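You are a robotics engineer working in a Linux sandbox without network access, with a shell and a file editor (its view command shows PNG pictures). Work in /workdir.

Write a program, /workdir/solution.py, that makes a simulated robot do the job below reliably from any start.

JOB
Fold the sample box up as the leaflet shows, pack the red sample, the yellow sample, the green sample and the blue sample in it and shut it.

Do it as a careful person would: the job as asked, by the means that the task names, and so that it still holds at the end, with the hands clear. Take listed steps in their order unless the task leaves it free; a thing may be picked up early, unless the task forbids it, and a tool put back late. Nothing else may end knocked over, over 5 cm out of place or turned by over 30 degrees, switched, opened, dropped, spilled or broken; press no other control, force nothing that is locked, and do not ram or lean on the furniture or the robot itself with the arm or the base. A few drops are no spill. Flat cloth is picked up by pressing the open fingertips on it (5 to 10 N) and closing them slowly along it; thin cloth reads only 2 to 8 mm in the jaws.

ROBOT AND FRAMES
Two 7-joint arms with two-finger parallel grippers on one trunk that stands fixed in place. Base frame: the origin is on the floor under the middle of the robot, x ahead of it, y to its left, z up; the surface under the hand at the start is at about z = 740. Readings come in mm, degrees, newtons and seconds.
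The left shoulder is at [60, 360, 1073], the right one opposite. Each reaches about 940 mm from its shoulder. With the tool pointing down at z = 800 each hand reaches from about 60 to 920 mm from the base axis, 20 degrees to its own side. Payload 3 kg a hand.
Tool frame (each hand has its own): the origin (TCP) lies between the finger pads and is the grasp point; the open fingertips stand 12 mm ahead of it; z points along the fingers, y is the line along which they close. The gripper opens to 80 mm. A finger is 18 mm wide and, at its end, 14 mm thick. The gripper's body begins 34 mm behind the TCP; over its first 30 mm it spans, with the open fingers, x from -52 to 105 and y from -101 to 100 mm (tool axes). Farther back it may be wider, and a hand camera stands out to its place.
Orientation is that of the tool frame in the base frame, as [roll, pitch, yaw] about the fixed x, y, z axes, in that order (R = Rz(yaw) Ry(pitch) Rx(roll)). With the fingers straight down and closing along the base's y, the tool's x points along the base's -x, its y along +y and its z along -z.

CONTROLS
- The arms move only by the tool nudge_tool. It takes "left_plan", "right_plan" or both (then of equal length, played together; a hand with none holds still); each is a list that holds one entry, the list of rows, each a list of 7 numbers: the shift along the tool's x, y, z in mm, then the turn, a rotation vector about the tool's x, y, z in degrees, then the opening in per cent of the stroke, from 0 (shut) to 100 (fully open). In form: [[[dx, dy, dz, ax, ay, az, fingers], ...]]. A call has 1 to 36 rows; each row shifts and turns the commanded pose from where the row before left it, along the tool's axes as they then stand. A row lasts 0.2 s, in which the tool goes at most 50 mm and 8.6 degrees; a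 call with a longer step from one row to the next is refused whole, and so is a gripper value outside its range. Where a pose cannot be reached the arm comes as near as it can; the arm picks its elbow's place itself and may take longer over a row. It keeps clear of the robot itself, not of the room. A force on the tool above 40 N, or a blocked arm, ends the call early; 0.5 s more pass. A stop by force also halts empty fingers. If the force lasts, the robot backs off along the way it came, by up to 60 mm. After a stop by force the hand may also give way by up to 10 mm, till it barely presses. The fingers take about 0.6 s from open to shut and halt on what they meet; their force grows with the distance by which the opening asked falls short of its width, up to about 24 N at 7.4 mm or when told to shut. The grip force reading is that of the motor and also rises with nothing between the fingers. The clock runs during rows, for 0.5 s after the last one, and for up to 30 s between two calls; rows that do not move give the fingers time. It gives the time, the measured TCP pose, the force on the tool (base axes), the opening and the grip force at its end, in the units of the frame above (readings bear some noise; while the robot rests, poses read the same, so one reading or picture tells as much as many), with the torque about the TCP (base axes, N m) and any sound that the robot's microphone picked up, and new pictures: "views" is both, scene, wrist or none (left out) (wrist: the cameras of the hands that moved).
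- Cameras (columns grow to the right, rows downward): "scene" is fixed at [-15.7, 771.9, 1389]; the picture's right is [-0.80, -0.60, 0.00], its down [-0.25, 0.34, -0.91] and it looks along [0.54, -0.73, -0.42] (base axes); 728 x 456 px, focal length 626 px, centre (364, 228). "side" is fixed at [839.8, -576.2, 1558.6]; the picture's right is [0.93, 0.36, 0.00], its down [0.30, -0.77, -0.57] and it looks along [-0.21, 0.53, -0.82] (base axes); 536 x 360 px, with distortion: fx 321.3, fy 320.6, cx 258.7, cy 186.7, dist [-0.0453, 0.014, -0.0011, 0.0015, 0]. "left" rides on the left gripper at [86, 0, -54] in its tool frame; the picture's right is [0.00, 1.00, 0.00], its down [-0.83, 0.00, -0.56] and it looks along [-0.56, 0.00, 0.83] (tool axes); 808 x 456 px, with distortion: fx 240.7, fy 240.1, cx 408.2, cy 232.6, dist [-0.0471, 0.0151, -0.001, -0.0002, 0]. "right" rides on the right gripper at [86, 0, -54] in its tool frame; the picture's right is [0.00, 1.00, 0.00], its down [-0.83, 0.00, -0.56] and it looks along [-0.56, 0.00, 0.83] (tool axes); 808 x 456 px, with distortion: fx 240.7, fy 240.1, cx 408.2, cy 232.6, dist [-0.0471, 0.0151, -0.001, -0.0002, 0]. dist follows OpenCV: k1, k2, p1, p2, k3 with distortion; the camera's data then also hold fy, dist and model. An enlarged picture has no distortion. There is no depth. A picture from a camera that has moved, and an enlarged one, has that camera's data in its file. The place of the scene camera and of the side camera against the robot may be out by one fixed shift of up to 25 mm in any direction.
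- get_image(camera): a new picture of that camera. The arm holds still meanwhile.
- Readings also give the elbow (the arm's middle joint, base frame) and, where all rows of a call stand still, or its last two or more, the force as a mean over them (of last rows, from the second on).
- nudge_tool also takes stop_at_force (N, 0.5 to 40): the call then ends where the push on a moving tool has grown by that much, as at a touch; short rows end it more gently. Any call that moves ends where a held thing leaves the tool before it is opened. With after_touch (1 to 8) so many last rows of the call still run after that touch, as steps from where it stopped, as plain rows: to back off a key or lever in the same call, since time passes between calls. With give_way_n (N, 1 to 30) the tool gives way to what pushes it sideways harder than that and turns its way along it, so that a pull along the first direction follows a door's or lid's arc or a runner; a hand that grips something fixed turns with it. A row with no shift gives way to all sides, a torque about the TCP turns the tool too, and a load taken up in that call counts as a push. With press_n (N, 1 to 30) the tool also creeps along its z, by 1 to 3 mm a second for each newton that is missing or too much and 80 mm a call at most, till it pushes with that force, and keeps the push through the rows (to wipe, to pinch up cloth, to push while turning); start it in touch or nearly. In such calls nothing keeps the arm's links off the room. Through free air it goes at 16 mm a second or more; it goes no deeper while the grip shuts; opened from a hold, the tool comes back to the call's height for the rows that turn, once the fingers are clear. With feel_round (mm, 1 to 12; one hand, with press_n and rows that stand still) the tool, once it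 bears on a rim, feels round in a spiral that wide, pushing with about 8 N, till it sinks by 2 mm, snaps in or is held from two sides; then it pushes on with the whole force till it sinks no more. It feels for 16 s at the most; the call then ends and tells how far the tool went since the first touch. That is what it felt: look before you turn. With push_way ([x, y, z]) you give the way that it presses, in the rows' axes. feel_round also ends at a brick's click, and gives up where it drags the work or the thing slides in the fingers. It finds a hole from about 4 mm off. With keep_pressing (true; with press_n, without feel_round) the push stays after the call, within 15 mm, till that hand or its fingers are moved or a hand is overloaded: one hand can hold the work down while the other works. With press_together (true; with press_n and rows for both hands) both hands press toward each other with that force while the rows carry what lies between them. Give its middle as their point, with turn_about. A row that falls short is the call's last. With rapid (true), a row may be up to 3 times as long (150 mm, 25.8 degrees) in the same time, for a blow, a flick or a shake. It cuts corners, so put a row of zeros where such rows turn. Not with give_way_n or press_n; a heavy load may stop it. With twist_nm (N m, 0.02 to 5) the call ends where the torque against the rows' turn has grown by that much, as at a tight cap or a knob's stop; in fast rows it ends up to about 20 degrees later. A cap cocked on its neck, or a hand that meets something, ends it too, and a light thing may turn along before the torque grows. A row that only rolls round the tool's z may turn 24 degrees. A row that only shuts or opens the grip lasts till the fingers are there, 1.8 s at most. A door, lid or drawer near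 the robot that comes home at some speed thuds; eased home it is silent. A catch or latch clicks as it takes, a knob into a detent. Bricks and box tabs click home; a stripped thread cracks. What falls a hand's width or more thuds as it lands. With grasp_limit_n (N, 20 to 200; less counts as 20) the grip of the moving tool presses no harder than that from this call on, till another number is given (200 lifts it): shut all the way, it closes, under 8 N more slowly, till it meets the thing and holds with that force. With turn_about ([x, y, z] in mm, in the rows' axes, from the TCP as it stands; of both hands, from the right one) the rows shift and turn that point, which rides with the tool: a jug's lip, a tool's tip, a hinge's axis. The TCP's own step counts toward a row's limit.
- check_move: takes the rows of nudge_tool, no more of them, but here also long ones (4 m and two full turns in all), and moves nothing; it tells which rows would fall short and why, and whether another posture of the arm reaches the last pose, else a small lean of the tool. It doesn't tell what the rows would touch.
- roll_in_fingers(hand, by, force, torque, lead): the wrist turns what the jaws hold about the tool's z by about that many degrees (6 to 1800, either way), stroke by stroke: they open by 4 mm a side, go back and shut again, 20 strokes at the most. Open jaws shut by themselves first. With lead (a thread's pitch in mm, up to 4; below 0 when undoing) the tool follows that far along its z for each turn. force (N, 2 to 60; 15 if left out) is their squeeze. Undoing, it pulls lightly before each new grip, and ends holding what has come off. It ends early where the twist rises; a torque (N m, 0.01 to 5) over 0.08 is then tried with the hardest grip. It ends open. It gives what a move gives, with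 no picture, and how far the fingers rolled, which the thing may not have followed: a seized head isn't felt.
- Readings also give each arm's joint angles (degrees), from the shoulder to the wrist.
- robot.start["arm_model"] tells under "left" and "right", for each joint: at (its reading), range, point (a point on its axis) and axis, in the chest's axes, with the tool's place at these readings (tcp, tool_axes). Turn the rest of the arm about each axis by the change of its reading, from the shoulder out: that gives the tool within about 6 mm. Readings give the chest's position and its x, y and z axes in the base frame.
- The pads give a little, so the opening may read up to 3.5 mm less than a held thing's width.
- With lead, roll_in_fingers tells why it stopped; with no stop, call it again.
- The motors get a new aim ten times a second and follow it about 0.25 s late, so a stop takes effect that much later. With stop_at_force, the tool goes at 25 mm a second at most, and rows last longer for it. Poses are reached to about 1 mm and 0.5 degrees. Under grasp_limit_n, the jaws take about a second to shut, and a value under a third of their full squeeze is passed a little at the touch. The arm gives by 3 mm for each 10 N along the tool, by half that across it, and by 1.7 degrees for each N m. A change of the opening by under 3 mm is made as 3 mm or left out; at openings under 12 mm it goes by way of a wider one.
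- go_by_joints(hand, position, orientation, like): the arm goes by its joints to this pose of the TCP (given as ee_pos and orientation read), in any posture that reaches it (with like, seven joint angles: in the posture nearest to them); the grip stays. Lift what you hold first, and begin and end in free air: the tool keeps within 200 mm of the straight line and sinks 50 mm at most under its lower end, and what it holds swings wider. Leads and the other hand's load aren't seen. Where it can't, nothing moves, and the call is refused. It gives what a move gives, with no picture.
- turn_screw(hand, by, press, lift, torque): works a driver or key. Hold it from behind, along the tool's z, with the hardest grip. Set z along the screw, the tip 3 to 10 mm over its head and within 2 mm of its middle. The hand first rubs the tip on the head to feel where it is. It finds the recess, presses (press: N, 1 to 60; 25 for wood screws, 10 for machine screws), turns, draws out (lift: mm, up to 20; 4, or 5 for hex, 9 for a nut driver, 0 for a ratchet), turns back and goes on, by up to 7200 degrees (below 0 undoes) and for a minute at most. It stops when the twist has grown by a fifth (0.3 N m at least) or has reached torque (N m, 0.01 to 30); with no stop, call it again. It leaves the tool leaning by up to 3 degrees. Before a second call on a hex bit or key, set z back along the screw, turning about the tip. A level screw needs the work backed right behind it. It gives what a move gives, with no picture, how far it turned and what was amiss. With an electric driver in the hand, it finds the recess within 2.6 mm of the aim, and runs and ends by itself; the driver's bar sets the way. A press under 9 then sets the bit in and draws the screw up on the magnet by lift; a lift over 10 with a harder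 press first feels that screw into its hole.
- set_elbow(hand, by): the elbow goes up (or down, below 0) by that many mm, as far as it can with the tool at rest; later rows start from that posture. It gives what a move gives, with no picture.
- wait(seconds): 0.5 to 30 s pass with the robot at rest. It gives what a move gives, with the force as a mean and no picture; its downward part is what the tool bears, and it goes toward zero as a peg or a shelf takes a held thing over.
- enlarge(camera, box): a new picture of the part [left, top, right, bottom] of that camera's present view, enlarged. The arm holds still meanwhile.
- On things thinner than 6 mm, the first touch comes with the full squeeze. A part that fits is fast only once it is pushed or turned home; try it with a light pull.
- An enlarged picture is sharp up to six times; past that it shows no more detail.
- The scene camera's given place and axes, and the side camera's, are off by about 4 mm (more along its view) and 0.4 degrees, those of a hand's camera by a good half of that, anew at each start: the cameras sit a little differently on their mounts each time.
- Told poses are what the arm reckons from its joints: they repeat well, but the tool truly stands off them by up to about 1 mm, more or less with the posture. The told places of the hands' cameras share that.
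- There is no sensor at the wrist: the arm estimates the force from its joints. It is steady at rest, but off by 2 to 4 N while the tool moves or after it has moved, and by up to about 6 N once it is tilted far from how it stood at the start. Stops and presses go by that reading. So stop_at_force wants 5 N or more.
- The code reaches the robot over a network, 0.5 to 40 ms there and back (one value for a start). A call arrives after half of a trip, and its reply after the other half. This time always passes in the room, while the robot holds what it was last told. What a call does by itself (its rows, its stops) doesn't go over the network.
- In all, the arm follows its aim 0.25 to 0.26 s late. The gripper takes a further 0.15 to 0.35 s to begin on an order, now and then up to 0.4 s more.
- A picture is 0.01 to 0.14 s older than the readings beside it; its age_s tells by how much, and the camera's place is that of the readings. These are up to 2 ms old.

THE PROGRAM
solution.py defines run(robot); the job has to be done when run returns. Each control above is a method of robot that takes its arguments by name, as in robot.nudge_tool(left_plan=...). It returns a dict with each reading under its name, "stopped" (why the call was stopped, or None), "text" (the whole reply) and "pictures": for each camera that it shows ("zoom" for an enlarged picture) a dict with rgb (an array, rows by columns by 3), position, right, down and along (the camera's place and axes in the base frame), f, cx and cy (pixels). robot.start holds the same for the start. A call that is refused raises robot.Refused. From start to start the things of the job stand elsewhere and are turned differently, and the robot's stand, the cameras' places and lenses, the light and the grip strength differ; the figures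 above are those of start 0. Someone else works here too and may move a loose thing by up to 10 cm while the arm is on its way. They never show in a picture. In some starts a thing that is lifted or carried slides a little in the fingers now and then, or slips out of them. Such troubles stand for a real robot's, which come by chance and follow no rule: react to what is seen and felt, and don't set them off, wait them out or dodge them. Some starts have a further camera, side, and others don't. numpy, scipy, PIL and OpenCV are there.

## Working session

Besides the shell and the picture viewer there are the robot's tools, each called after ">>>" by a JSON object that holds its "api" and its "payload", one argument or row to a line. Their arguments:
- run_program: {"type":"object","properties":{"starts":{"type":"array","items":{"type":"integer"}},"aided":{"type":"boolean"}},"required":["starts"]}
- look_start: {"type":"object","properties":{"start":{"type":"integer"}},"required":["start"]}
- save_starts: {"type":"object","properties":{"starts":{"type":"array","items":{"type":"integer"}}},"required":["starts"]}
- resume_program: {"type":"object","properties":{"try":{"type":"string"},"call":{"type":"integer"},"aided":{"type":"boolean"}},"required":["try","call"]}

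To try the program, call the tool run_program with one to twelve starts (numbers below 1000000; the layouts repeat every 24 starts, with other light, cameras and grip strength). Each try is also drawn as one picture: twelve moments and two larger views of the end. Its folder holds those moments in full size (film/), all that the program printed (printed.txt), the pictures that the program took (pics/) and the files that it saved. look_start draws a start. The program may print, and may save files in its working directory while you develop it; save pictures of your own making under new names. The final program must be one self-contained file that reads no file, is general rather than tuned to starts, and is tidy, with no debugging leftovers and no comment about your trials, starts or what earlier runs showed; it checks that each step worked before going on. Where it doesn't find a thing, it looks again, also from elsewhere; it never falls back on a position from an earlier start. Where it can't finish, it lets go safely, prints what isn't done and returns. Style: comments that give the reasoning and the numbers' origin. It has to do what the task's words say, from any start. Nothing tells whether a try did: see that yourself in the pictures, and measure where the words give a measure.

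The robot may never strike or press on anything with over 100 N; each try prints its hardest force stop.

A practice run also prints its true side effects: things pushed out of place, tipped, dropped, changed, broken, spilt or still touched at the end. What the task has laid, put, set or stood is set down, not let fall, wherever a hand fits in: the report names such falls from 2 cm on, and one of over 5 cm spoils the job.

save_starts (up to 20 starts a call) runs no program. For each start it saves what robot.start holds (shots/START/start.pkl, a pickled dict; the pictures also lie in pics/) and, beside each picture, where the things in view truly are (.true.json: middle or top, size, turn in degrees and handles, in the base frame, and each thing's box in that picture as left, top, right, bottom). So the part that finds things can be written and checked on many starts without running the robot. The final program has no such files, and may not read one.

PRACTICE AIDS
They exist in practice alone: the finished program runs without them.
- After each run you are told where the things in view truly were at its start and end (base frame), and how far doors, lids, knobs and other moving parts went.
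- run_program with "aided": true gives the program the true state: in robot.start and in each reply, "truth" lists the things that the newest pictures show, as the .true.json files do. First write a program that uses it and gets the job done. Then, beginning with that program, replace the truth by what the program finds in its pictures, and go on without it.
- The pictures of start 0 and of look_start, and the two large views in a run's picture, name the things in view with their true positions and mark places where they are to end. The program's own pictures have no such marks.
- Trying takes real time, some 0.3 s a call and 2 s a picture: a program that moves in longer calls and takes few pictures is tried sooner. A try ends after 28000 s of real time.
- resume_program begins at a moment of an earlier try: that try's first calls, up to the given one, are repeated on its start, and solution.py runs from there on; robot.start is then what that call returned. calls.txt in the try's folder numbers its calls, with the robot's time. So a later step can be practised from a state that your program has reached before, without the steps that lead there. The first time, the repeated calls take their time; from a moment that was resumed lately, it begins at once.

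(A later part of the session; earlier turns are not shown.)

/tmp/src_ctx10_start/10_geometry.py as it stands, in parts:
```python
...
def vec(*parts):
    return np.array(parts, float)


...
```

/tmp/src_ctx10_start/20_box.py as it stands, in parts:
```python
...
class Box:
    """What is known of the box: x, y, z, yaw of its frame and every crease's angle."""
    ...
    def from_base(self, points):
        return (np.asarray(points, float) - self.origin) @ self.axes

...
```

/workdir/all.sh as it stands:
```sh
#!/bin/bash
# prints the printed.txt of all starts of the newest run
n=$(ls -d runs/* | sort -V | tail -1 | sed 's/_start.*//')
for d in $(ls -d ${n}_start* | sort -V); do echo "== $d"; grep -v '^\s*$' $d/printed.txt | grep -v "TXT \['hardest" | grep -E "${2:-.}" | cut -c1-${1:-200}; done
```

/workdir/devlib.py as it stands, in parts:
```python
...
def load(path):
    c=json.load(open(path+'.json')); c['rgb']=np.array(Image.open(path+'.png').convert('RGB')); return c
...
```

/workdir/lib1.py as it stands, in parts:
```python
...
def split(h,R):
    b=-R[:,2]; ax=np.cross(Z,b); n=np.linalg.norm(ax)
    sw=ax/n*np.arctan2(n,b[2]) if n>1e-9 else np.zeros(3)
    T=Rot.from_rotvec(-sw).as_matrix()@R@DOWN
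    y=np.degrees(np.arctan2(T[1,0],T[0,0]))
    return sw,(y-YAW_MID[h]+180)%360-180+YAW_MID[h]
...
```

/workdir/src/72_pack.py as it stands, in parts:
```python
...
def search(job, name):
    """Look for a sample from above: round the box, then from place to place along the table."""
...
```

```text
truly, at the start (base frame, mm): sample box middle [658.0, -235.0, 741.0], turned -168.0 degrees; red sample middle [591.0, 36.0, 755.0], turned -138.0 degrees; sample box inside top [659.0, -237.0, 743.0], turned -168.0 degrees; yellow sample middle [831.0, 70.0, 755.0], turned 68.0 degrees; green sample middle [641.0, 122.0, 755.0], turned -103.0 degrees; blue sample middle [699.0, -8.0, 755.0], turned -171.0 degrees; sample box back wall middle [678.0, -327.0, 741.0], turned to -0.0 degrees (shut 90.0, open 0.0); sample box right back ear middle [567.0, -351.0, 741.0], turned to 0.0 degrees (shut 90.0, open 0.0); sample box right side middle [547.0, -259.0, 741.0], turned to 0.0 degrees (shut 90.0, open 0.0); sample box lid middle [697.0, -414.0, 741.0], turned to -0.0 degrees (shut 90.0, open 0.0); sample box right lid wing middle [596.0, -439.0, 741.0], turned to 0.0 degrees (shut 90.0, open 0.0); sample box front wall middle [638.0, -143.0, 741.0], turned to -0.0 degrees (shut 90.0, open 0.0); sample box left back ear middle [789.0, -302.0, 741.0], turned to 0.0 degrees (shut 90.0, open 0.0); leaflet middle [737.0, 410.0, 873.0], turned -90.0 degrees; sample box right front ear middle [526.0, -165.0, 741.0], turned to -0.0 degrees (shut 90.0, open 0.0); sample box left side middle [770.0, -211.0, 741.0], turned to 0.0 degrees (shut 90.0, open 0.0)
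truly, at the end (base frame, mm): sample box middle [596.0, -219.0, 741.0], turned -180.0 degrees; red sample middle [636.0, -244.0, 758.0], turned -179.0 degrees; sample box inside top [596.0, -221.0, 743.0], turned -180.0 degrees; yellow sample middle [632.0, -198.0, 758.0], turned -179.0 degrees; green sample middle [557.0, -242.0, 758.0], turned 180.0 degrees; blue sample middle [558.0, -197.0, 758.0], turned 180.0 degrees; sample box lid middle [596.0, -226.0, 784.0], turned to 95.0 degrees (shut 90.0, open 0.0); sample box back wall middle [597.0, -292.0, 764.0], turned to 87.5 degrees (shut 90.0, open 0.0); sample box right back ear middle [531.0, -287.0, 764.0], turned to 90.3 degrees (shut 90.0, open 0.0); sample box right lid wing middle [511.0, -224.0, 767.0], turned to 95.5 degrees (shut 90.0, open 0.0); sample box wall top middle [596.0, -151.0, 787.0], turned to 86.3 degrees (shut 90.0, open 0.0); sample box right side middle [505.0, -220.0, 764.0], turned to 90.5 degrees (shut 90.0, open 0.0); sample box left back ear middle [662.0, -287.0, 764.0], turned to 90.2 degrees (shut 90.0, open 0.0); sample box left lid wing middle [682.0, -224.0, 767.0], turned to 95.7 degrees (shut 90.0, open 0.0); sample box lid flap middle [596.0, -159.0, 763.0], turned to 84.6 degrees (shut 90.0, open 0.0); sample box inner wall middle [596.0, -154.0, 765.0], turned to 92.7 degrees (shut 90.0, open 0.0)
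truly, parts that move: sample box back wall turns from 90 (shut) to 0 (open) degrees: -0 at the start, -2.3 to 90.6 on the way, 87.5 at the end; sample box right back ear turns from 90 (shut) to 0 (open) degrees: 0 at the start, -55.9 to 167.7 on the way, 90.3 at the end; sample box right side turns from 90 (shut) to 0 (open) degrees: 0 at the start, -0.3 to 153.8 on the way, 90.5 at the end; sample box lid turns from 90 (shut) to 0 (open) degrees: -0 at the start, -4.5 to 95 on the way, 95 at the end; sample box right lid wing turns from 90 (shut) to 0 (open) degrees: 0 at the start, 0 to 160.9 on the way, 95.5 at the end; sample box front wall turns from 90 (shut) to 0 (open) degrees: -0 at the start, -0 to 90.7 on the way, 89.4 at the end; sample box left back ear turns from 90 (shut) to 0 (open) degrees: 0 at the start, -60.1 to 165.8 on the way, 90.2 at the end; sample box right front ear turns from 90 (shut) to 0 (open) degrees: -0 at the start, -56 to 152.6 on the way, 89.6 at the end

start 19: the program ran to its end; ended at 1486 s after 663 calls; force stops 0; side effects: none; picture: runs/079_start19/film.png
truly, at the start (base frame, mm): sample box middle [735.0, -197.0, 741.0], turned -179.0 degrees; red sample middle [679.0, 60.0, 755.0], turned -126.0 degrees; sample box inside top [735.0, -198.0, 743.0], turned -179.0 degrees; yellow sample middle [595.0, 101.0, 755.0], turned -72.0 degrees; green sample middle [831.0, 22.0, 755.0], turned -108.0 degrees; blue sample middle [783.0, 117.0, 755.0], turned 85.0 degrees; piston needle middle [447.0, 260.0, 772.0], turned 90.0 degrees; piston needle middle [447.0, 310.0, 772.0], turned 90.0 degrees; piston needle middle [447.0, 360.0, 772.0], turned 90.0 degrees; sample box right side middle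 [620.0, -198.0, 741.0], turned to 0.0 degrees (shut 90.0, open 0.0); needle stand middle [423.0, 310.0, 757.0], turned -90.0 degrees; sample box right back ear middle [622.0, -292.0, 741.0], turned to 0.0 degrees (shut 90.0, open 0.0); sample box right front ear middle [619.0, -102.0, 741.0], turned to -0.0 degrees (shut 90.0, open 0.0); blue bonnet middle [463.0, 440.0, 770.0], turned 90.0 degrees; sample box right lid wing middle [634.0, -384.0, 741.0], turned to 0.0 degrees (shut 90.0, open 0.0); leaflet middle [787.0, 460.0, 873.0], turned -90.0 degrees
truly, at the end (base frame, mm): sample box middle [619.0, -176.0, 741.0], turned -180.0 degrees; red sample middle [661.0, -202.0, 758.0], turned -179.0 degrees; sample box inside top [619.0, -177.0, 743.0], turned -180.0 degrees; yellow sample middle [655.0, -155.0, 758.0], turned 0.0 degrees; green sample middle [583.0, -207.0, 758.0], turned 178.0 degrees; blue sample middle [576.0, -153.0, 758.0], turned 1.0 degrees; sample box lid middle [619.0, -183.0, 784.0], turned to 94.6 degrees (shut 90.0, open 0.0); sample box back wall middle [619.0, -248.0, 764.0], turned to 87.5 degrees (shut 90.0, open 0.0); sample box right back ear middle [553.0, -243.0, 764.0], turned to 91.1 degrees (shut 90.0, open 0.0); sample box right lid wing middle [533.0, -180.0, 767.0], turned to 94.1 degrees (shut 90.0, open 0.0); sample box wall top middle [619.0, -107.0, 787.0], turned to 81.0 degrees (shut 90.0, open 0.0); sample box right side middle [528.0, -176.0, 764.0], turned to 89.9 degrees (shut 90.0, open 0.0); sample box left back ear middle [685.0, -243.0, 764.0], turned to 91.2 degrees (shut 90.0, open 0.0); sample box left lid wing middle [704.0, -180.0, 767.0], turned to 97.4 degrees (shut 90.0, open 0.0); sample box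 lid flap middle [619.0, -115.0, 763.0], turned to 85.0 degrees (shut 90.0, open 0.0); sample box inner wall middle [619.0, -111.0, 765.0], turned to 98.0 degrees (shut 90.0, open 0.0)
truly, parts that move: sample box right side turns from 90 (shut) to 0 (open) degrees: 0 at the start, -0.4 to 151.9 on the way, 89.9 at the end; sample box right back ear turns from 90 (shut) to 0 (open) degrees: 0 at the start, -49 to 168.9 on the way, 91.1 at the end; sample box right front ear turns from 90 (shut) to 0 (open) degrees: -0 at the start, -49 to 156.3 on the way, 89.6 at the end; sample box right lid wing turns from 90 (shut) to 0 (open) degrees: 0 at the start, 0 to 158.4 on the way, 94.1 at the end; sample box back wall turns from 90 (shut) to 0 (open) degrees: -0 at the start, -1.1 to 90.6 on the way, 87.5 at the end; sample box lid turns from 90 (shut) to 0 (open) degrees: -0 at the start, -4.5 to 94.6 on the way, 94.6 at the end; sample box left back ear turns from 90 (shut) to 0 (open) degrees: 0 at the start, -61.6 to 166 on the way, 91.2 at the end; sample box left side turns from 90 (shut) to 0 (open) degrees: 0 at the start, 0 to 155.6 on the way, 90.1 at the end

start 20: the program ran to its end; ended at 882 s after 430 calls; force stops 2, the hardest at 246 N; side effects: sample box front is still touched; sample box inner is still touched; picture: runs/079_start20/film.png
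truly, at the start (base frame, mm): sample box middle [707.0, -303.0, 741.0], turned 176.0 degrees; red sample middle [565.0, -110.0, 755.0], turned -170.0 degrees; sample box inside top [706.0, -305.0, 743.0], turned 176.0 degrees; yellow sample middle [817.0, -70.0, 755.0], turned 14.0 degrees; green sample middle [649.0, -30.0, 755.0], turned -170.0 degrees; blue sample middle [753.0, 34.0, 755.0], turned -39.0 degrees; piston needle middle [397.0, 110.0, 772.0], turned 90.0 degrees; piston needle middle [397.0, 160.0, 772.0], turned 90.0 degrees; leaflet middle [737.0, 310.0, 873.0], turned -90.0 degrees; piston needle middle [397.0, 210.0, 772.0], turned 90.0 degrees; blue bonnet middle [413.0, 290.0, 770.0], turned 90.0 degrees; sample box right side middle [593.0, -294.0, 741.0], turned to 0.0 degrees (shut 90.0, open 0.0); needle stand middle [373.0, 160.0, 757.0], turned -90.0 degrees; valve spring middle [349.0, 110.0, 760.0], turned 90.0 degrees; sample box right back ear middle [586.0, -388.0, 741.0], turned to 0.0 degrees (shut 90.0, open 0.0); valve spring middle [349.0, 160.0, 760.0], turned 90.0 degrees
truly, at the end (base frame, mm): sample box middle [525.0, 91.0, 991.0], turned -180.0 degrees; red sample middle [711.0, -23.0, 755.0], turned 121.0 degrees; sample box inside top [525.0, 89.0, 991.0], turned -180.0 degrees; yellow sample middle [817.0, -70.0, 755.0], turned 14.0 degrees; green sample middle [623.0, 5.0, 755.0], turned 179.0 degrees; blue sample middle [753.0, 34.0, 755.0], turned -39.0 degrees; sample box front wall middle [525.0, 150.0, 1038.0], turned to 88.2 degrees (shut 90.0, open 0.0); sample box inner wall middle [525.0, 136.0, 1036.0], turned to 77.8 degrees (shut 90.0, open 0.0); sample box wall top middle [525.0, 139.0, 1059.0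], turned to 83.2 degrees (shut 90.0, open 0.0); sample box right front ear middle [462.0, 146.0, 1036.0], turned to 89.5 degrees (shut 90.0, open 0.0); sample box left front ear middle [587.0, 147.0, 1037.0], turned to 89.5 degrees (shut 90.0, open 0.0); sample box right side middle [434.0, 83.0, 1011.0], turned to 90.6 degrees (shut 90.0, open 0.0); sample box left side middle [616.0, 83.0, 1012.0], turned to 90.4 degrees (shut 90.0, open 0.0); sample box right back ear middle [459.0, 20.0, 986.0], turned to 92.4 degrees (shut 90.0, open 0.0); sample box left back ear middle [591.0, 20.0, 986.0], turned to 90.1 degrees (shut 90.0, open 0.0); sample box back wall middle [525.0, 4.0, 955.0], turned to -1.0 degrees (shut 90.0, open 0.0)
truly, parts that move: sample box right side turns from 90 (shut) to 0 (open) degrees: 0 at the start, -0.5 to 151.3 on the way, 90.6 at the end; sample box right back ear turns from 90 (shut) to 0 (open) degrees: 0 at the start, -46.9 to 169.4 on the way, 92.4 at the end; sample box right front ear turns from 90 (shut) to 0 (open) degrees: -0 at the start, -47 to 155.5 on the way, 89.5 at the end; sample box back wall turns from 90 (shut) to 0 (open) degrees: -0 at the start, -1 to 1.4 on the way, -1 at the end; sample box front wall turns from 90 (shut) to 0 (open) degrees: -0 at the start, -0 to 90.7 on the way, 88.2 at the end; sample box lid turns from 90 (shut) to 0 (open) degrees: -0 at the start, -0.2 to 1.4 on the way, -0.1 at the end; sample box left back ear turns from 90 (shut) to 0 (open) degrees: 0 at the start, -65.4 to 166 on the way, 90.1 at the end; sample box left side turns from 90 (shut) to 0 (open) degrees: 0 at the start, 0 to 156.7 on the way, 90.4 at the end
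```

```bash
cd /workdir; ./all.sh 190 'TXT|Stopped|Traceback|: .*(hand|stopped|jaws|fingers)|hand gap' | grep -v "heard: click" | grep -v "left the tool" | head -70
```

```text
== runs/079_start3
   hand gap -7 at 241
   hand gap -6 at 265
   hand gap 4 at 311
   hand gap 9 at 392
  #455 TXT ['stopped in row 1 (left hand): the force on the tool passed its limit at 42 N (the readings are from after the stop); the commanded pose is now the measured one']
bending a wing or the flap: stopped in row 1 (left hand): the force on the tool passed its limit at 42 N (the readings are from after the stop); the commanded pose is now the measured one
   hand gap -8 at 564
== runs/079_start5
  #114 TXT ['stopped in row 2 (left hand): the force on the tool passed its limit at 40 N (the readings are from after the stop); the commanded pose is now the measured one']
raising a side: stopped in row 2 (left hand): the force on the tool passed its limit at 40 N (the readings are from after the stop); the commanded pose is now the measured one
   hand gap -7 at 237
   hand gap -5 at 263
   hand gap 5 at 308
rolling the inner wall in: stopped in row 5 (right hand): the force on the tool passed its limit at 396 N (the readings are from after the stop); the commanded pose is now the measured one
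   hand gap 9 at 404
   hand gap -8 at 558
== runs/079_start7
   hand gap -6 at 236
   hand gap -7 at 261
   hand gap 5 at 306
   hand gap 9 at 374
   hand gap -8 at 526
== runs/079_start8
  #166 TXT ['stopped in row 2 (left hand): the force on the tool passed its limit at 40 N (the readings are from after the stop); the commanded pose is now the measured one']
raising a side: stopped in row 2 (left hand): the force on the tool passed its limit at 40 N (the readings are from after the stop); the commanded pose is now the measured one
   hand gap -6 at 261
   hand gap -7 at 286
   hand gap 5 at 331
  #415 TXT ['stopped in row 4 (left hand): the force on the tool passed its limit at 42 N (the readings are from after the stop); the commanded pose is now the measured one']
rolling the inner wall in: stopped in row 4 (left hand): the force on the tool passed its limit at 42 N (the readings are from after the stop); the commanded pose is now the measured one
  #444 TXT ['stopped in row 2 (left hand): the force on the tool passed its limit at 44 N (the readings are from after the stop); the commanded pose is now the measured one']
rolling the inner wall in: stopped in row 2 (left hand): the force on the tool passed its limit at 44 N (the readings are from after the stop); the commanded pose is now the measured one
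  #471 TXT ['stopped in row 3 (left hand): the force on the tool passed its limit at 40 N (the readings are from after the stop); the commanded pose is now the measured one']
rolling the inner wall in: stopped in row 3 (left hand): the force on the tool passed its limit at 40 N (the readings are from after the stop); the commanded pose is now the measured one
  #498 TXT ['stopped in row 2 (left hand): the force on the tool passed its limit at 43 N (the readings are from after the stop); the commanded pose is now the measured one']
rolling the inner wall in: stopped in row 2 (left hand): the force on the tool passed its limit at 43 N (the readings are from after the stop); the commanded pose is now the measured one
  #527 TXT ['stopped in row 2 (left hand): the force on the tool passed its limit at 53 N (the readings are from after the stop); the commanded pose is now the measured one']
rolling the inner wall in: stopped in row 2 (left hand): the force on the tool passed its limit at 53 N (the readings are from after the stop); the commanded pose is now the measured one
Stopped at: rolling the inner wall in. Not done: folding the tray, folding the lid, packing the samples, shutting the lid.
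== runs/079_start9
   hand gap -7 at 174
   hand gap -6 at 200
   hand gap 4 at 246
   hand gap 9 at 323
   hand gap -8 at 476
moving the blue sample: it is not in the jaws
== runs/079_start12
   hand gap -7 at 239
   hand gap -6 at 264
   hand gap 5 at 309
   hand gap 9 at 387
   hand gap -8 at 539
Stopped at: packing the yellow sample. Not done: packing the samples, shutting the lid.
== runs/079_start14
   hand gap -6 at 197
   hand gap -6 at 221
   hand gap 5 at 267
   hand gap 9 at 347
   hand gap -8 at 500
== runs/079_start15
   hand gap -6 at 237
   hand gap -7 at 261
   hand gap 5 at 307
   hand gap 9 at 395
   hand gap -8 at 549
== runs/079_start17
   hand gap -7 at 200
   hand gap -6 at 225
   hand gap 6 at 269
```

```bash
cd /workdir; cat src/75_fold*
```

```text
# ---------------------------------------------------------------------------
# Folding the tray: sides, ears, front wall
#
# A crease springs back: held for 8 s it keeps about 0.59 of the angle it was bent to,
# so each one is bent well past where it is to stand. One hand pins the card meanwhile.
# ---------------------------------------------------------------------------

SET_TIME = 8.0


def insist(job, what, step, done, scans, height=190):
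    """Repeat a step until what is seen after it is as it should be."""
    for _ in range(6):
        if done():
            return
        try:
            if not bring_to_work_place(job):
                step()
        except Trouble as trouble:
            print(f"{what}: {trouble}")
            let_go(job.rig)
        follow_samples(job, inspect(job.rig, scans, height))
        if job.box_is_empty():
            clear_the_way(job)
    if not done():
        raise Trouble(what)


def step_off(rig, worker, height=65):
    """The working hand leaves sideways first: rising, the holder would meet its forearm."""
    rig.rise(worker, height, step=20)
    rig.shift(worker, vec(0, 110 if worker == "left" else -110, 30))
    rig.rise(OTHER[worker], 110, step=20)


def drag_blank(rig, work):
    """Fingertips grip the card better than the table does, though they creep by a sixth of the way."""
    stand_clear(rig, "left")
    hold_down(rig, "right", 0, 0, tool(90), newtons=12)
    rig.shift("right", 1.15 * (work.origin - rig.box.origin) @ rig.box.axes, step=8)
    rig.rise("right", 110, step=20)
    rig.box = rig.box.changed({"x": work["x"], "y": work["y"]})


def turn_blank(rig, work):
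    """One hand would twist on the spot; two, set wide apart, turn the blank."""
    stand_clear(rig, "left")
    hold_down(rig, "right", 0, -140, tool(90), newtons=12)
    hold_down(rig, "left", 0, 140, tool(-90), newtons=12)
    gap = (work.origin - rig.box.origin) @ rig.box.axes
    turn = wrap(work["yaw"] - rig.box["yaw"])

    def route(hand):
        position, axes, _ = rig.aimed(hand)
        return sweep(lambda f: (rot(Z, f * turn) @ position + f * gap, rot(Z, f * turn) @ axes, None), 0, 1.1, 4)

    rig.go_both({hand: route(hand) for hand in HANDS}, step=6, turn=3)
    rig.go_both({hand: [(rig.aimed(hand)[0] + 100 * Z, None, None)] for hand in HANDS}, step=20)
    rig.box = rig.box.changed({key: work[key] for key in PLACE})


def bring_to_work_place(job):
    """Slide the empty box nearer if it is too far off to be worked on. Returns whether it was."""
    rig, work = job.rig, job.work
    if np.linalg.norm(work.origin - rig.box.origin) > 25 and job.box_is_empty():
        drag_blank(rig, work)
    elif abs(wrap(rig.box["yaw"])) > 8 and rig.box["top"] < 8:
        turn_blank(rig, work)
    else:
        return False
    return True


def slide_blank(job):
    rig, work = job.rig, job.work
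    insist(job, "sliding the blank", lambda: turn_blank(rig, work),
           lambda: np.linalg.norm(work.origin - rig.box.origin) < 8 and abs(wrap(rig.box["yaw"])) < 2, {})


def buckle_up(rig, hand, toward, radius):
    """Raise a flat panel by its cut edge, against which a fingertip stands on the table.

    No finger gets under card that lies flat, but pressed edge-on with 12 N the card
    sticks to the finger and follows it round an arc about the crease. Returns whether it
    did: a finger that has lost the edge is carried on far past the arc's end.
    """
    press = {"press_n": 12, "push_way": rig.way(hand, toward), "keep_pressing": True}
    rig.go(hand, STAY, hold=6, **press)
    start = rig.aimed(hand)[0]

    def arc(angle):
        c, s = cos_sin(angle)
        return start + radius * ((1 - c) * toward + s * Z), None, None

    rig.go(hand, *sweep(arc, 0, 63, 21), hold=10, **press)
    return (rig.at(hand) - arc(63)[0]) @ toward < 40


def raise_side(rig, s):
    name = ("side", s)
    axes = tool(90, 23, -Y)  # leaning less, the two forearms would touch

    def pusher(out, z):
        """The finger's outer face so far beyond the crease, its tip so high."""
        return vec(s * (HALF_U + out + FINGER), -55, z + 0.2) - tip_drop(axes), axes, 0

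    def against(angle):
        """The fingertip's edge on the side's outer face, 33 mm from the crease."""
        c, n = cos_sin(angle)
        return pusher(33 * c + CARD / 2 * n, CARD / 2 + 33 * n - CARD / 2 * c)

    rig.hover("right", pusher(56, 0), 110)
    hold_down(rig, "left", -5 - s * 25, 58, tool(-90, 8, Y))
    glance(rig, ["right"])
    if rig.box[name] < 20:
        # Aimed a little low, the tip stands firmly on the table, or past its edge under the card.
        rig.descend("right", pusher(51, -2.5))
        if not buckle_up(rig, "right", -s * X, SIDE):
            raise Trouble("the finger has slipped off the card's edge")
        rig.hover("right", pusher(58, 0), 80)
    rig.descend("right", pusher(58, 15))
    rig.go("right", *(pusher(*p) for p in ((56, 4), (38, 4), (30, 14), (20, 24), (10, 30))),
           *sweep(against, 70, 130, 6), step=5)
    rig.go("right", *sweep(against, 130, 168, 6), step=4)
    rig.wait(SET_TIME)
    rig.go("right", *sweep(against, 168, 80, 8), pusher(25, 36), step=10)
    step_off(rig, "right")
    # Bent this far, the side drags its ears over the flat walls, which splays them.
    rig.box = rig.box.changed({name: 87, ("ear", s, 1): -20, ("ear", s, -1): -20})


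def turn_ear(rig, s, t):
    """Sweep an ear round with the edge of one pad of the open hand."""
    name = ("ear", s, t)
    hinge, sense = vec(s * HALF_U, t * EAR_V, 19), s * t
    # At the front the camera is turned away from the other hand.
    flip = 180 * (s > 0 and t > 0)
    pad = np.sign(rot(Z, sense * 60) @ (s * X) @ tool(flip - 30 * sense)[:, 1])
    corners = lattice([-FINGER_HALF, FINGER_HALF], [pad * 40, pad * (40 + FINGER)], [0])

    def against(angle):
        """The hand turns at either end, or its other finger would meet the side, and its flare the ear."""
        axes = tool(flip - sense * min(max(30, 18 - 0.6 * angle), 180 - angle))
        turn = rot(Z, sense * angle)
        along, outward = turn @ (t * Y), turn @ (s * X)
        corner = min(corners @ axes.T, key=lambda corner: corner @ outward)
        return hinge + 38 * along + CARD / 2 * outward - corner, axes, 80

    start = -52  # 20 degrees beyond the furthest that an ear is splayed
    rig.hover("right", (vec(s * 100, -60, 0), against(start)[1], 80), 110)
    hold_down(rig, "left", -s * 48 * (t > 0), 162, tool(-90, 14, Y), opening=50)
    rig.go("right", (vec(s * 100, -60, 70), None, None))
    come_over(rig, "right", against(start), 70)
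    rig.descend("right", against(start))
    # A front ear should stop short of square, to lie under the rolled wall. A back ear must not:
    # the rising back wall would jam under it. A long hold would let the side sag.
    furthest = 154 if t > 0 else 168
    rig.go("right", *sweep(against, start, furthest, 22), step=10)
    rig.wait(1)
    rig.go("right", *sweep(against, furthest, 65, 7), step=15)
    step_off(rig, "right")
    rig.box = rig.box.changed({name: 0.54 * furthest})


def inner_wall_end(front, roll):
    """The (v, z) of the inner wall's outer face at its end; its upper crease takes 3/4 of the roll."""
    angles = {"front": front, "top": 0.75 * roll, "inner": 0.25 * roll}
    return on_panel("inner", angles, (0, HALF_V + WALL + WALL_TOP + INNER, -CARD / 2))[1:]


def outer_finger(v, z, opening):
    """The left hand with the outer face of its finger on the box's side at v, its tip z high."""
    return vec(0, v + FINGER + opening / 2, z + TIP), tool(0), opening


def lift_inner_wall(rig):
    rig.hover("left", outer_finger(172, 0, 0), 110)
    hold_down(rig, "right", 0, -150, tool(90))
    glance(rig, ["left"])
    rig.descend("left", outer_finger(172, 0, 0))
    buckle_up(rig, "left", -Y, 47)
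    here = rig.aimed("left")[0]
    rig.go("left", (here + vec(0, 5, 15), None, None), (here + vec(0, 60, 15), None, None), step=10)
    rig.sync("left")
    rig.rise("right", 110, step=20)
    rig.box = rig.box.changed({"top": 18})


def raise_front(rig):
    """Push the front wall up by the inner wall's end, along a path on which that does not slip."""
    def against(front, roll, opening):
        v, z = inner_wall_end(front, roll)
        return outer_finger(v, max(2, z - 12), opening)

    rig.hover("left", outer_finger(174, 4, 0), 110)
    hold_down(rig, "right", 0, -58, tool(90, 6, -Y), opening=30)  # between the back ears
    glance(rig, ["left"])
    rig.descend("left", outer_finger(174, 4, 0))
    # The upper creases bend by 20 degrees before they pass enough on to the lowest one.
    # Opening the hand moves its palm away from the wall's end and from the other hand.
    front, roll = rig.box["front"], rig.box["top"] + rig.box["inner"]
    path = [(front + (72 - front) * part, max(21 + more, roll + min(more, 20)), opening) for part, more, opening in
            ((0, 7, 0), (0.15, 11, 0), (0.3, 17, 14), (0.45, 24, 26), (0.62, 29, 38), (0.83, 34, 38), (1, 34, 38))]
    rig.go("left", *(against(*p) for p in path), step=5)
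    rig.wait(5)
    rig.go("left", against(60, path[-1][1] - 5, 38), outer_finger(150, 80, 38), step=10)
    rig.rise("right", 110, step=20)
    rig.box = rig.box.changed({"front": 37, "top": max(32, roll), "inner": 1})


def roll_inner_wall(rig):
    """Roll the inner wall over the ears and squeeze it till its tabs stand over their slots."""
    def fork(inner, outer, z):
        """The pads at these v, the TCP so high."""
        return vec(0, (inner + outer) / 2, z), None, outer - inner

    rig.hover("left", outer_finger(150, 72, 38), 120)
    hold_down(rig, "right", 0, -125, tool(90))
    glance(rig, ["left"])
    rig.descend("left", outer_finger(150, 72, 38))
    # Pressing down rather than in keeps the front wall near 80 degrees and bends the
    # upper crease. Further in, the wall would push the ears into the inner wall's way.
    path = ((110, 72), (92, 76), (75, 76), (62, 72), (54, 66), (50, 60), (48, 54), (47, 48))
    rig.go("left", *(outer_finger(v, z, 38) for v, z in path), step=5)
    # The outer finger now backs the front wall while the other bends the second crease,
    # then takes a new, low hold and draws the tabs along the base.
    path = ((54, 88, 58), (47, 84, 55), (45, 80, 50), (46, 77, 44), (49, 75, 38), (53, 75, 33),
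            (44, 76, 32), (34, 76, 28), (34, 76, 22), (38, 75, 19), (44, 74, 18),
            (50, 74, 17), (56, 73.5, 17), (62, 73.5, 17), (68, 73.5, 17))
    for p in path:
        rig.go("left", fork(*p), step=3, hold=3)
    rig.grip("left", 0)
    # The tabs scrape along the base and come in slowly, till the three layers measure 9.3 mm.
    for _ in range(15):
        if rig.width("left") < 9.8:
            break
        rig.go("left", STAY, hold=10)
    # With the grip eased to 9 N the palm presses the wall's top down past the fingers.
    rig.shift("left", -5 * Z, step=3, hold=5)
    rig.go("left", (None, None, 6), hold=8)
    rig.shift("left", -9 * Z, step=3, hold=6)
    rig.go("left", (rig.aimed("left")[0] + 12 * Z, None, 50), hold=3)
    rig.rise("left", 110, step=20)
    rig.rise("right", 110, step=20)
    rig.box = rig.box.changed({"front": 89.5, "top": 79, "inner": 100, **dict.fromkeys(SIDES, 90),
                               ("ear", 1, 1): 90, ("ear", -1, 1): 90})


def press_tabs_home(rig):
    """Press on the wall's top with 20 N; each tab clicks."""
    stand_clear(rig, "right")
    come_over(rig, "left", (vec(0, 68, 63), tool(0), 0), 110)
    rig.descend("left", (vec(0, 68, 63), tool(0), 0))
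    rig.go("left", (vec(0, 68, 48), None, None), step=2, hold=3)
    rig.rise("left", 110, step=20)
    rig.box = rig.box.changed({"top": 87, "inner": 92})


def fold_tray(job):
    rig = job.rig
    for s in (1, -1):
        insist(job, "raising a side", lambda: raise_side(rig, s), lambda: rig.box["side", s] > 78,
               {("side", s): (-2, 110), ("ear", s, 1): (-50, 10), ("ear", s, -1): (-50, 10)})
    for name in EARS:
        insist(job, "turning an ear in", lambda: turn_ear(rig, *name[1:]),
               lambda: rig.box[name] > (70 if name[2] > 0 else 84), {name: (-50, 130)})
    insist(job, "lifting the inner wall", lambda: lift_inner_wall(rig),
           lambda: rig.box["top"] > 8, {"top": (-4, 70)})
    insist(job, "raising the front wall", lambda: raise_front(rig),
           lambda: rig.box["front"] > 25, {"front": (-2, 80), "top": (-4, 100)})
    insist(job, "rolling the inner wall in", lambda: roll_inner_wall(rig),
           lambda: rig.box["front"] > 84, {"front": (-2, 95), "top": (-4, 120)})
    insist(job, "locking the front wall", lambda: press_tabs_home(rig), lambda: rig.clicks > 0, {})
```

```bash
cd /workdir; p(){ grep -v '^\s*$' runs/079_start$1/printed.txt | awk -v a="$2" '$0~a{f=1} f' | head -$3 | cut -c1-175; }; echo S5; p 5 "raise_front" 22; echo S20; p 20 "raise_front" 30; echo S8; p 8 "raise_front" 22
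```

```text
S5
>> #296 raise_front t=604 real=924
   hand gap 5 at 308
#317 look2 ok 526/542 1s d(-1.8,-0.7,-0.2) NS79/83 FW38/37 WT32/32
>> #317 roll_inner_wall t=652 real=997
rolling the inner wall in: stopped in row 5 (right hand): the force on the tool passed its limit at 396 N (the readings are from after the stop); the commanded pose is now the
#336 look2 ok 484/527 12s d(-1.9,-1.3,-0.2) FW39/37 WT31/32
>> #336 drag_blank t=685 real=1048
#352 look2 ok 498/548 4s d(-1.0,-1.3,-0.3) FW38/36 WT29/32
>> #352 roll_inner_wall t=721 real=1097
  #383 TXT ['heard: click, click']
#391 look2 ok 434/455 1s d(-1.0,-0.6,-0.2) FW91/89 WT79/80
>> #391 raise_back t=802 real=1237
   hand gap 9 at 404
#414 look2 ok 425/445 0s d(-2.2,-0.3,0.3) NS86/90 BW43/44 LID2/0
>> #414 bend_in_air[('wing', 1)] t=868 real=1347
#435 look2 ok 430/449 0s d(-1.1,-0.4,0.0) NS86/90 BW43/44 LID0/-1 FWG54/53
>> #435 bend_in_air[('wing', -1)] t=913 real=1405
#456 look2 ok 435/455 1s d(-1.9,-0.2,0.3) NS86/90 BW43/44 LID2/0 NW49/50
>> #456 bend_in_air['flap'] t=960 real=1469
#477 look2 ok 449/457 1s d(-2.3,-0.5,0.4) NS87/90 BW6/6 LID-0/-0 FL58/55
>> #477 crease_on_table['flap'] t=1007 real=1538
#499 look2 ok 434/449 2s d(-1.5,-0.8,0.3) NS86/90 FL77/74
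S20
>> #343 raise_front t=678 real=1033
   hand gap 5 at 355
  #364 unwind right [-37.  10.  45.] -> [-6.  8. 15.] 
#365 look2 ok 528/540 1s d(-0.2,-0.5,0.3) FW39/38 WT31/29
>> #365 roll_inner_wall t=728 real=1110
  #382 TXT ['stopped in row 3 (right hand): the force on the tool passed its limit at 40 N (the readings are from after the stop); the commanded pose is now the measured one']
rolling the inner wall in: stopped in row 3 (right hand): the force on the tool passed its limit at 40 N (the readings are from after the stop); the commanded pose is now the 
  #388 unwind right [-33.  10.  41.] -> [-3.  8. 11.] 
#391 look2 ok 490/509 4s d(-0.3,-0.4,0.1) FW51/51 WT62/56 IW1/8
>> #391 roll_inner_wall t=779 real=1193
  #415 TXT ['stopped in row 3 (right hand): the force on the tool passed its limit at 246 N (the readings are from after the stop); the commanded pose is now the measured one'
rolling the inner wall in: stopped in row 3 (right hand): the force on the tool passed its limit at 246 N (the readings are from after the stop); the commanded pose is now the
  #423 unwind right [-43.  11.  51.] -> [-6.  7. 14.] 
#424 look2 NONE 21/514 11s d(76.8,-273.4,-2.2) FW51/88 WT62/83 IW1/78
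#426 look2 NONE 36/496 9s d(75.8,-273.4,-2.2) FW51/88 WT62/83 IW1/78
#428 look2 NONE 24/479 19s d(75.8,-273.4,-2.2) FW51/88 WT62/83 IW1/78
Stopped at: the box is not to be seen. Not done: folding the tray, folding the lid, packing the samples, shutting the lid.
END 430 NS91 FS90 NFE90 FFE90 NBE92 FBE90 FW88 WT83 IW78 BW-1 |525,91,250 y0 t22 real=1407
S8
>> #319 raise_front t=643 real=957
   hand gap 5 at 331
#340 look2 ok 518/529 1s d(-0.4,1.0,-0.4) FW38/38 WT33/32
>> #340 roll_inner_wall t=694 real=1035
  #358 TXT ['stopped in row 4 (left hand): the held thing left the tool; the commanded pose is now the measured one']
  #359 TXT ['stopped in row 2 (left hand): the held thing left the tool; the commanded pose is now the measured one']
  #397 unwind right [-35.  13.  48.] -> [-5.  9. 18.] 
#398 look2 ok 494/549 4s d(-0.9,0.8,-0.2) FW49/52 WT76/56 IW100/60
>> #398 roll_inner_wall t=815 real=1265
  #415 TXT ['stopped in row 4 (left hand): the force on the tool passed its limit at 42 N (the readings are from after the stop); the commanded pose is now the measured one']
rolling the inner wall in: stopped in row 4 (left hand): the force on the tool passed its limit at 42 N (the readings are from after the stop); the commanded pose is now the m
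  #425 unwind right [-35.  15.  49.] -> [-7. 10. 20.] 
#426 look2 ok 494/548 4s d(-0.9,0.7,-0.1) FW48/51 WT77/58 IW100/58
>> #426 roll_inner_wall t=872 real=1346
  #444 TXT ['stopped in row 2 (left hand): the force on the tool passed its limit at 44 N (the readings are from after the stop); the commanded pose is now the measured one']
rolling the inner wall in: stopped in row 2 (left hand): the force on the tool passed its limit at 44 N (the readings are from after the stop); the commanded pose is now the m
  #454 unwind right [-36.  15.  49.] -> [-6. 10. 19.] 
#455 look2 ok 499/550 3s d(-1.4,1.5,-0.1) NFE91/87 FW39/45 WT84/58 IW100/60
>> #455 roll_inner_wall t=930 real=1421
#464 look1 ok 97/154 2s d(1.7,-4.0,-0.2) FS94/91 NFE91/87 FW40/45 WT84/58 IW100/60
  #471 TXT ['stopped in row 3 (left hand): the force on the tool passed its limit at 40 N (the readings are from after the stop); the commanded pose is now the measured one']
rolling the inner wall in: stopped in row 3 (left hand): the force on the tool passed its limit at 40 N (the readings are from after the stop); the commanded pose is now the m
```

```bash
cd /workdir; cat calls.py; echo S5; python3 calls.py 079_start5 318 329 | cut -c1-170; echo S20; python3 calls.py 079_start20 372 385 | cut -c1-170;  python3 calls.py 079_start20 402 420 | cut -c1-170
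```

```text
import sys; from core import *
D=load_run(sys.argv[1]); a,b=int(sys.argv[2]),int(sys.argv[3]); hs=[h for h in HANDS if len(sys.argv)<5 or h[0] in sys.argv[4]]
for n,name,r,_ in D['extra']['calls']:
    if a<=n<=b:
        L=[l for l in D['looks'] if l['n']<=n and l['fit']][-1]; box=Box(L['fit']); f=lambda v:','.join(f'{x:.0f}' for x in v)
        print(n,name[:5],*[f"{h[0]}({f(box.from_base(r[h+'_ee_pos']))}) F({f(vec(*r[h+'_ft_force'])@box.axes)}) w{r[h+'_width']:.0f}" for h in hs],(r['stopped'] or '')[:60])
S5
318 nudge l(3,184,120) F(0,2,-1) w38 r(-21,-51,191) F(-1,0,0) w80 
319 nudge l(3,184,121) F(1,1,-0) w38 r(-1,-126,110) F(1,1,-0) w80 
321 set_e l(3,184,121) F(0,1,0) w38 r(-0,-126,110) F(1,0,0) w80 
322 nudge l(3,184,121) F(0,1,0) w38 r(-1,-125,55) F(-1,1,-0) w80 
323 nudge l(3,184,121) F(0,1,0) w38 r(0,-125,17) F(-0,0,0) w80 
324 nudge l(3,184,121) F(0,1,0) w38 r(1,-125,15) F(-8,-2,21) w80 
325 nudge l(3,185,121) F(0,1,0) w38 r(1,-125,15) F(-8,-1,25) w80 
327 nudge l(3,185,100) F(-0,1,1) w38 r(0,-125,15) F(-8,-1,26) w80 
328 nudge l(3,183,90) F(1,2,-1) w38 r(1,-121,15) F(0,1,5) w80 stopped in row 5 (right hand): the force on the tool passed 
329 nudge l(2,183,226) F(-0,1,-0) w38 r(1,-122,148) F(0,0,-0) w80 
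S20
372 nudge l(2,183,120) F(1,-0,-1) w38 r(-0,-125,15) F(-7,-2,23) w80 
373 nudge l(2,183,120) F(1,-0,-1) w38 r(-0,-125,15) F(-8,-3,26) w80 
375 nudge l(2,184,99) F(0,0,-0) w38 r(-0,-124,15) F(-8,-3,26) w80 
376 nudge l(1,183,84) F(0,2,-1) w38 r(-0,-124,15) F(-8,-2,25) w80 
377 nudge l(1,80,63) F(-0,0,5) w38 r(-0,-124,15) F(-8,-3,26) w80 
378 nudge l(1,72,60) F(1,3,4) w34 r(0,-124,15) F(-8,-2,26) w80 
379 nudge l(1,67,57) F(0,2,4) w37 r(0,-124,15) F(-7,-2,25) w80 
380 nudge l(1,64,53) F(0,3,5) w34 r(0,-124,15) F(-8,-3,26) w80 
381 nudge l(1,62,50) F(0,3,9) w31 r(0,-124,15) F(-7,-3,25) w80 
382 nudge l(2,60,50) F(0,0,1) w27 r(1,-124,15) F(2,-2,2) w79 stopped in row 3 (right hand): the force on the tool passed 
383 nudge l(1,61,183) F(0,-1,-2) w26 r(0,-125,150) F(1,1,-3) w80 
384 nudge l(2,121,184) F(1,-0,-0) w26 r(1,-185,149) F(1,1,-3) w80 
385 nudge l(2,121,183) F(1,-0,-0) w26 r(1,-185,150) F(1,1,-2) w80 
402 nudge l(1,183,83) F(0,0,-1) w38 r(1,-126,15) F(-5,-1,28) w80 
403 nudge l(1,80,61) F(2,-1,2) w38 r(1,-126,15) F(-5,-1,28) w80 
404 nudge l(1,72,59) F(0,1,1) w34 r(1,-126,15) F(-5,-1,28) w80 
405 nudge l(1,66,56) F(1,1,2) w37 r(1,-126,15) F(-5,-1,28) w80 
406 nudge l(1,64,53) F(0,2,6) w34 r(1,-126,15) F(-5,-1,28) w80 
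407 nudge l(1,62,48) F(1,-1,8) w31 r(1,-126,15) F(-4,-1,28) w80 
408 nudge l(1,62,42) F(1,-1,8) w26 r(1,-126,15) F(-4,-1,28) w80 
409 nudge l(1,64,40) F(-3,2,13) w21 r(1,-126,15) F(-4,-1,27) w80 
410 nudge l(-1,60,32) F(-1,-3,2) w32 r(1,-126,15) F(-5,-1,28) w80 
411 nudge l(-0,56,28) F(-0,-2,-0) w42 r(1,-126,15) F(-5,-1,28) w80 
412 nudge l(0,56,22) F(1,-2,0) w42 r(1,-126,15) F(-5,-1,28) w80 
413 nudge l(0,56,19) F(1,-5,-1) w38 r(1,-126,15) F(-5,-1,28) w80 
414 nudge l(0,59,18) F(2,-5,-0) w31 r(1,-125,15) F(-4,-1,28) w80 
415 nudge l(1,61,18) F(-1,2,2) w19 r(5,-125,15) F(3,1,0) w79 stopped in row 3 (right hand): the force on the tool passed 
416 nudge l(1,61,151) F(-0,0,-1) w23 r(4,-125,150) F(2,0,-2) w80 
417 nudge l(1,121,153) F(1,-0,-2) w23 r(4,-185,150) F(1,3,-1) w80 
418 nudge l(1,121,152) F(1,-0,-1) w23 r(4,-185,150) F(1,3,-1) w80 
419 nudge l(-90,326,262) F(-1,0,0) w23 r(4,-185,150) F(2,2,-2) w80 
420 nudge l(-90,325,262) F(-0,0,-0) w23 r(-21,-49,189) F(2,-1,-3) w80 
```

```bash
cd /workdir; cat > spikes.py <<'EOF'
import sys,glob,re; from core import *
for d in sorted(glob.glob('/workdir/runs/*/data.pkl')):
    run=d.split('/')[-2]
    if int(run[:3])<int(sys.argv[1]): continue
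    D=pickle.load(open(d,'rb')); C=D['extra'].get('calls',[]); f=lambda v:','.join(f'{x:.0f}' for x in v)
    for i,(n,name,r,_) in enumerate(C):
        s=r['stopped'] or ''
        if 'its limit' not in s or not i: continue
        h='left' if 'left hand' in s else 'right'; p=C[i-1][2]
        Ls=[l for l in D['looks'] if l['n']<=n and l['fit']]
        if not Ls: continue
        box=Box(Ls[-1]['fit']); st=[v[0] for k,v in D['points'].items() if k<n][-1:]
        ax=Rotation.from_euler('xyz',p[h+'_orientation'],degrees=True).as_matrix()
        print(run,n,st and st[0][:22],h[0],re.search(r'at (\d+) N',s).group(1)+'N','row',re.search(r'row (\d+)',s) and re.search(r'row (\d+)',s).group(1),f"({f(box.from_base(p[h+'_ee_pos']))})->({f(box.from_base(r[h+'_ee_pos']))}) F({f(vec(*p[h+'_ft_force'])@box.axes)}) w{p[h+'_width']:.0f} lean{np.degrees(np.arccos(-ax[2,2])):.1f}")
EOF
python3 spikes.py 60 | grep -v "^079_start8 [45]"
```

```text
Traceback (most recent call last):
  File "/workdir/spikes.py", line 5, in <module>
    D=pickle.load(open(d,'rb')); C=D['extra'].get('calls',[]); f=lambda v:','.join(f'{x:.0f}' for x in v)
                                   ~^^^^^^^^^
TypeError: tuple indices must be integers or slices, not str
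```

```bash
cd /workdir; python3 spikes.py 65 2>&1| grep -v "^079_start8 [45]" | tail -40; grep -l "its limit" runs/*/printed.txt | wc -l
```

```text
065_start0 281 roll_inner_wall l 43N row 4 (3,64,55)->(4,63,56) F(-8,11,25) w25 lean0.8
065_start0 299 roll_inner_wall l 45N row 3 (2,64,58)->(4,64,59) F(-7,10,30) w26 lean0.3
065_start0 317 roll_inner_wall l 46N row 2 (2,62,59)->(4,62,59) F(-8,4,32) w23 lean0.4
066_start0 312 press_tabs_home l 44N row 2 (2,74,136)->(3,79,146) F(8,3,-21) w0 lean3.0
068_start0 212 turn_ear[1, 1] r 47N row 5 (106,60,51)->(110,61,47) F(0,-4,22) w80 lean1.7
069_start0 168 turn_ear[-1, 1] r 47N row 3 (-88,68,51)->(-85,69,51) F(-0,-2,25) w80 lean2.4
069_start0 233 lift_inner_wall l 44N row 4 (2,185,110)->(5,180,39) F(-1,2,-1) w0 lean0.0
069_start2 179 turn_ear[-1, -1] r 40N row 2 (-105,-40,71)->(-104,-40,58) F(-1,1,0) w80 lean0.1
069_start2 199 turn_ear[-1, -1] r 46N row 3 (-97,-39,55)->(-95,-38,52) F(5,-2,33) w80 lean2.7
069_start2 219 turn_ear[-1, -1] r 44N row 3 (-96,-40,56)->(-94,-39,52) F(4,-1,31) w80 lean1.7
072_start11 379 roll_inner_wall l 40N row 3 (-1,61,59)->(1,59,61) F(-8,10,31) w29 lean1.2
072_start11 432 roll_inner_wall l 48N row 4 (-1,59,31)->(-1,59,19) F(-1,2,4) w10 lean0.4
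072_start2 56 slide_blank r 40N row 6 (1,0,15)->(-4,27,15) F(-1,3,10) w80 lean0.1
073_start11 100 turn_blank r 198N row 2 (-1,-140,15)->(-1,-137,15) F(-3,-2,12) w80 lean0.3
073_start11 301 lift_inner_wall l 40N row 9 (-1,185,56)->(0,185,12) F(0,0,-0) w0 lean0.3
073_start13 160 raise_side[-1] l 46N row 27 (27,54,15)->(29,56,16) F(4,1,22) w79 lean8.2
073_start16 88 raise_side[1] l 40N row 2 (-31,52,16)->(-31,52,16) F(-6,5,23) w80 lean8.3
073_start4 106 raise_side[1] r 40N row 10 (156,-52,57)->(156,-52,14) F(1,-1,-0) w0 lean18.2
074_start11 103 survey r 40N row 2 (1,-15,16)->(7,-13,17) F(-4,-2,9) w80 lean12.1
074_start6 43 survey r 40N row 6 (-37,-24,16)->(-14,-31,17) F(4,1,9) w79 lean12.0
079_start18 115 raise_side[1] l 40N row 2 (-29,51,16)->(-29,52,16) F(-6,5,24) w80 lean7.9
079_start20 382 roll_inner_wall r 40N row 3 (0,-124,15)->(1,-124,15) F(-7,-3,25) w80 lean0.2
079_start20 415 roll_inner_wall r 246N row 3 (1,-125,15)->(5,-125,15) F(-4,-1,28) w80 lean0.1
079_start3 455 bend_in_air['flap'] l 42N row 1 (3,22,16)->(3,21,16) F(-7,6,25) w80 lean7.9
079_start5 114 raise_side[1] l 40N row 2 (-28,53,16)->(-28,53,16) F(-4,6,25) w80 lean7.8
079_start5 328 roll_inner_wall r 396N row 5 (0,-125,15)->(1,-121,15) F(-8,-1,26) w80 lean0.0
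079_start8 166 raise_side[-1] l 40N row 2 (27,51,16)->(25,51,17) F(3,2,22) w79 lean8.0
28
```

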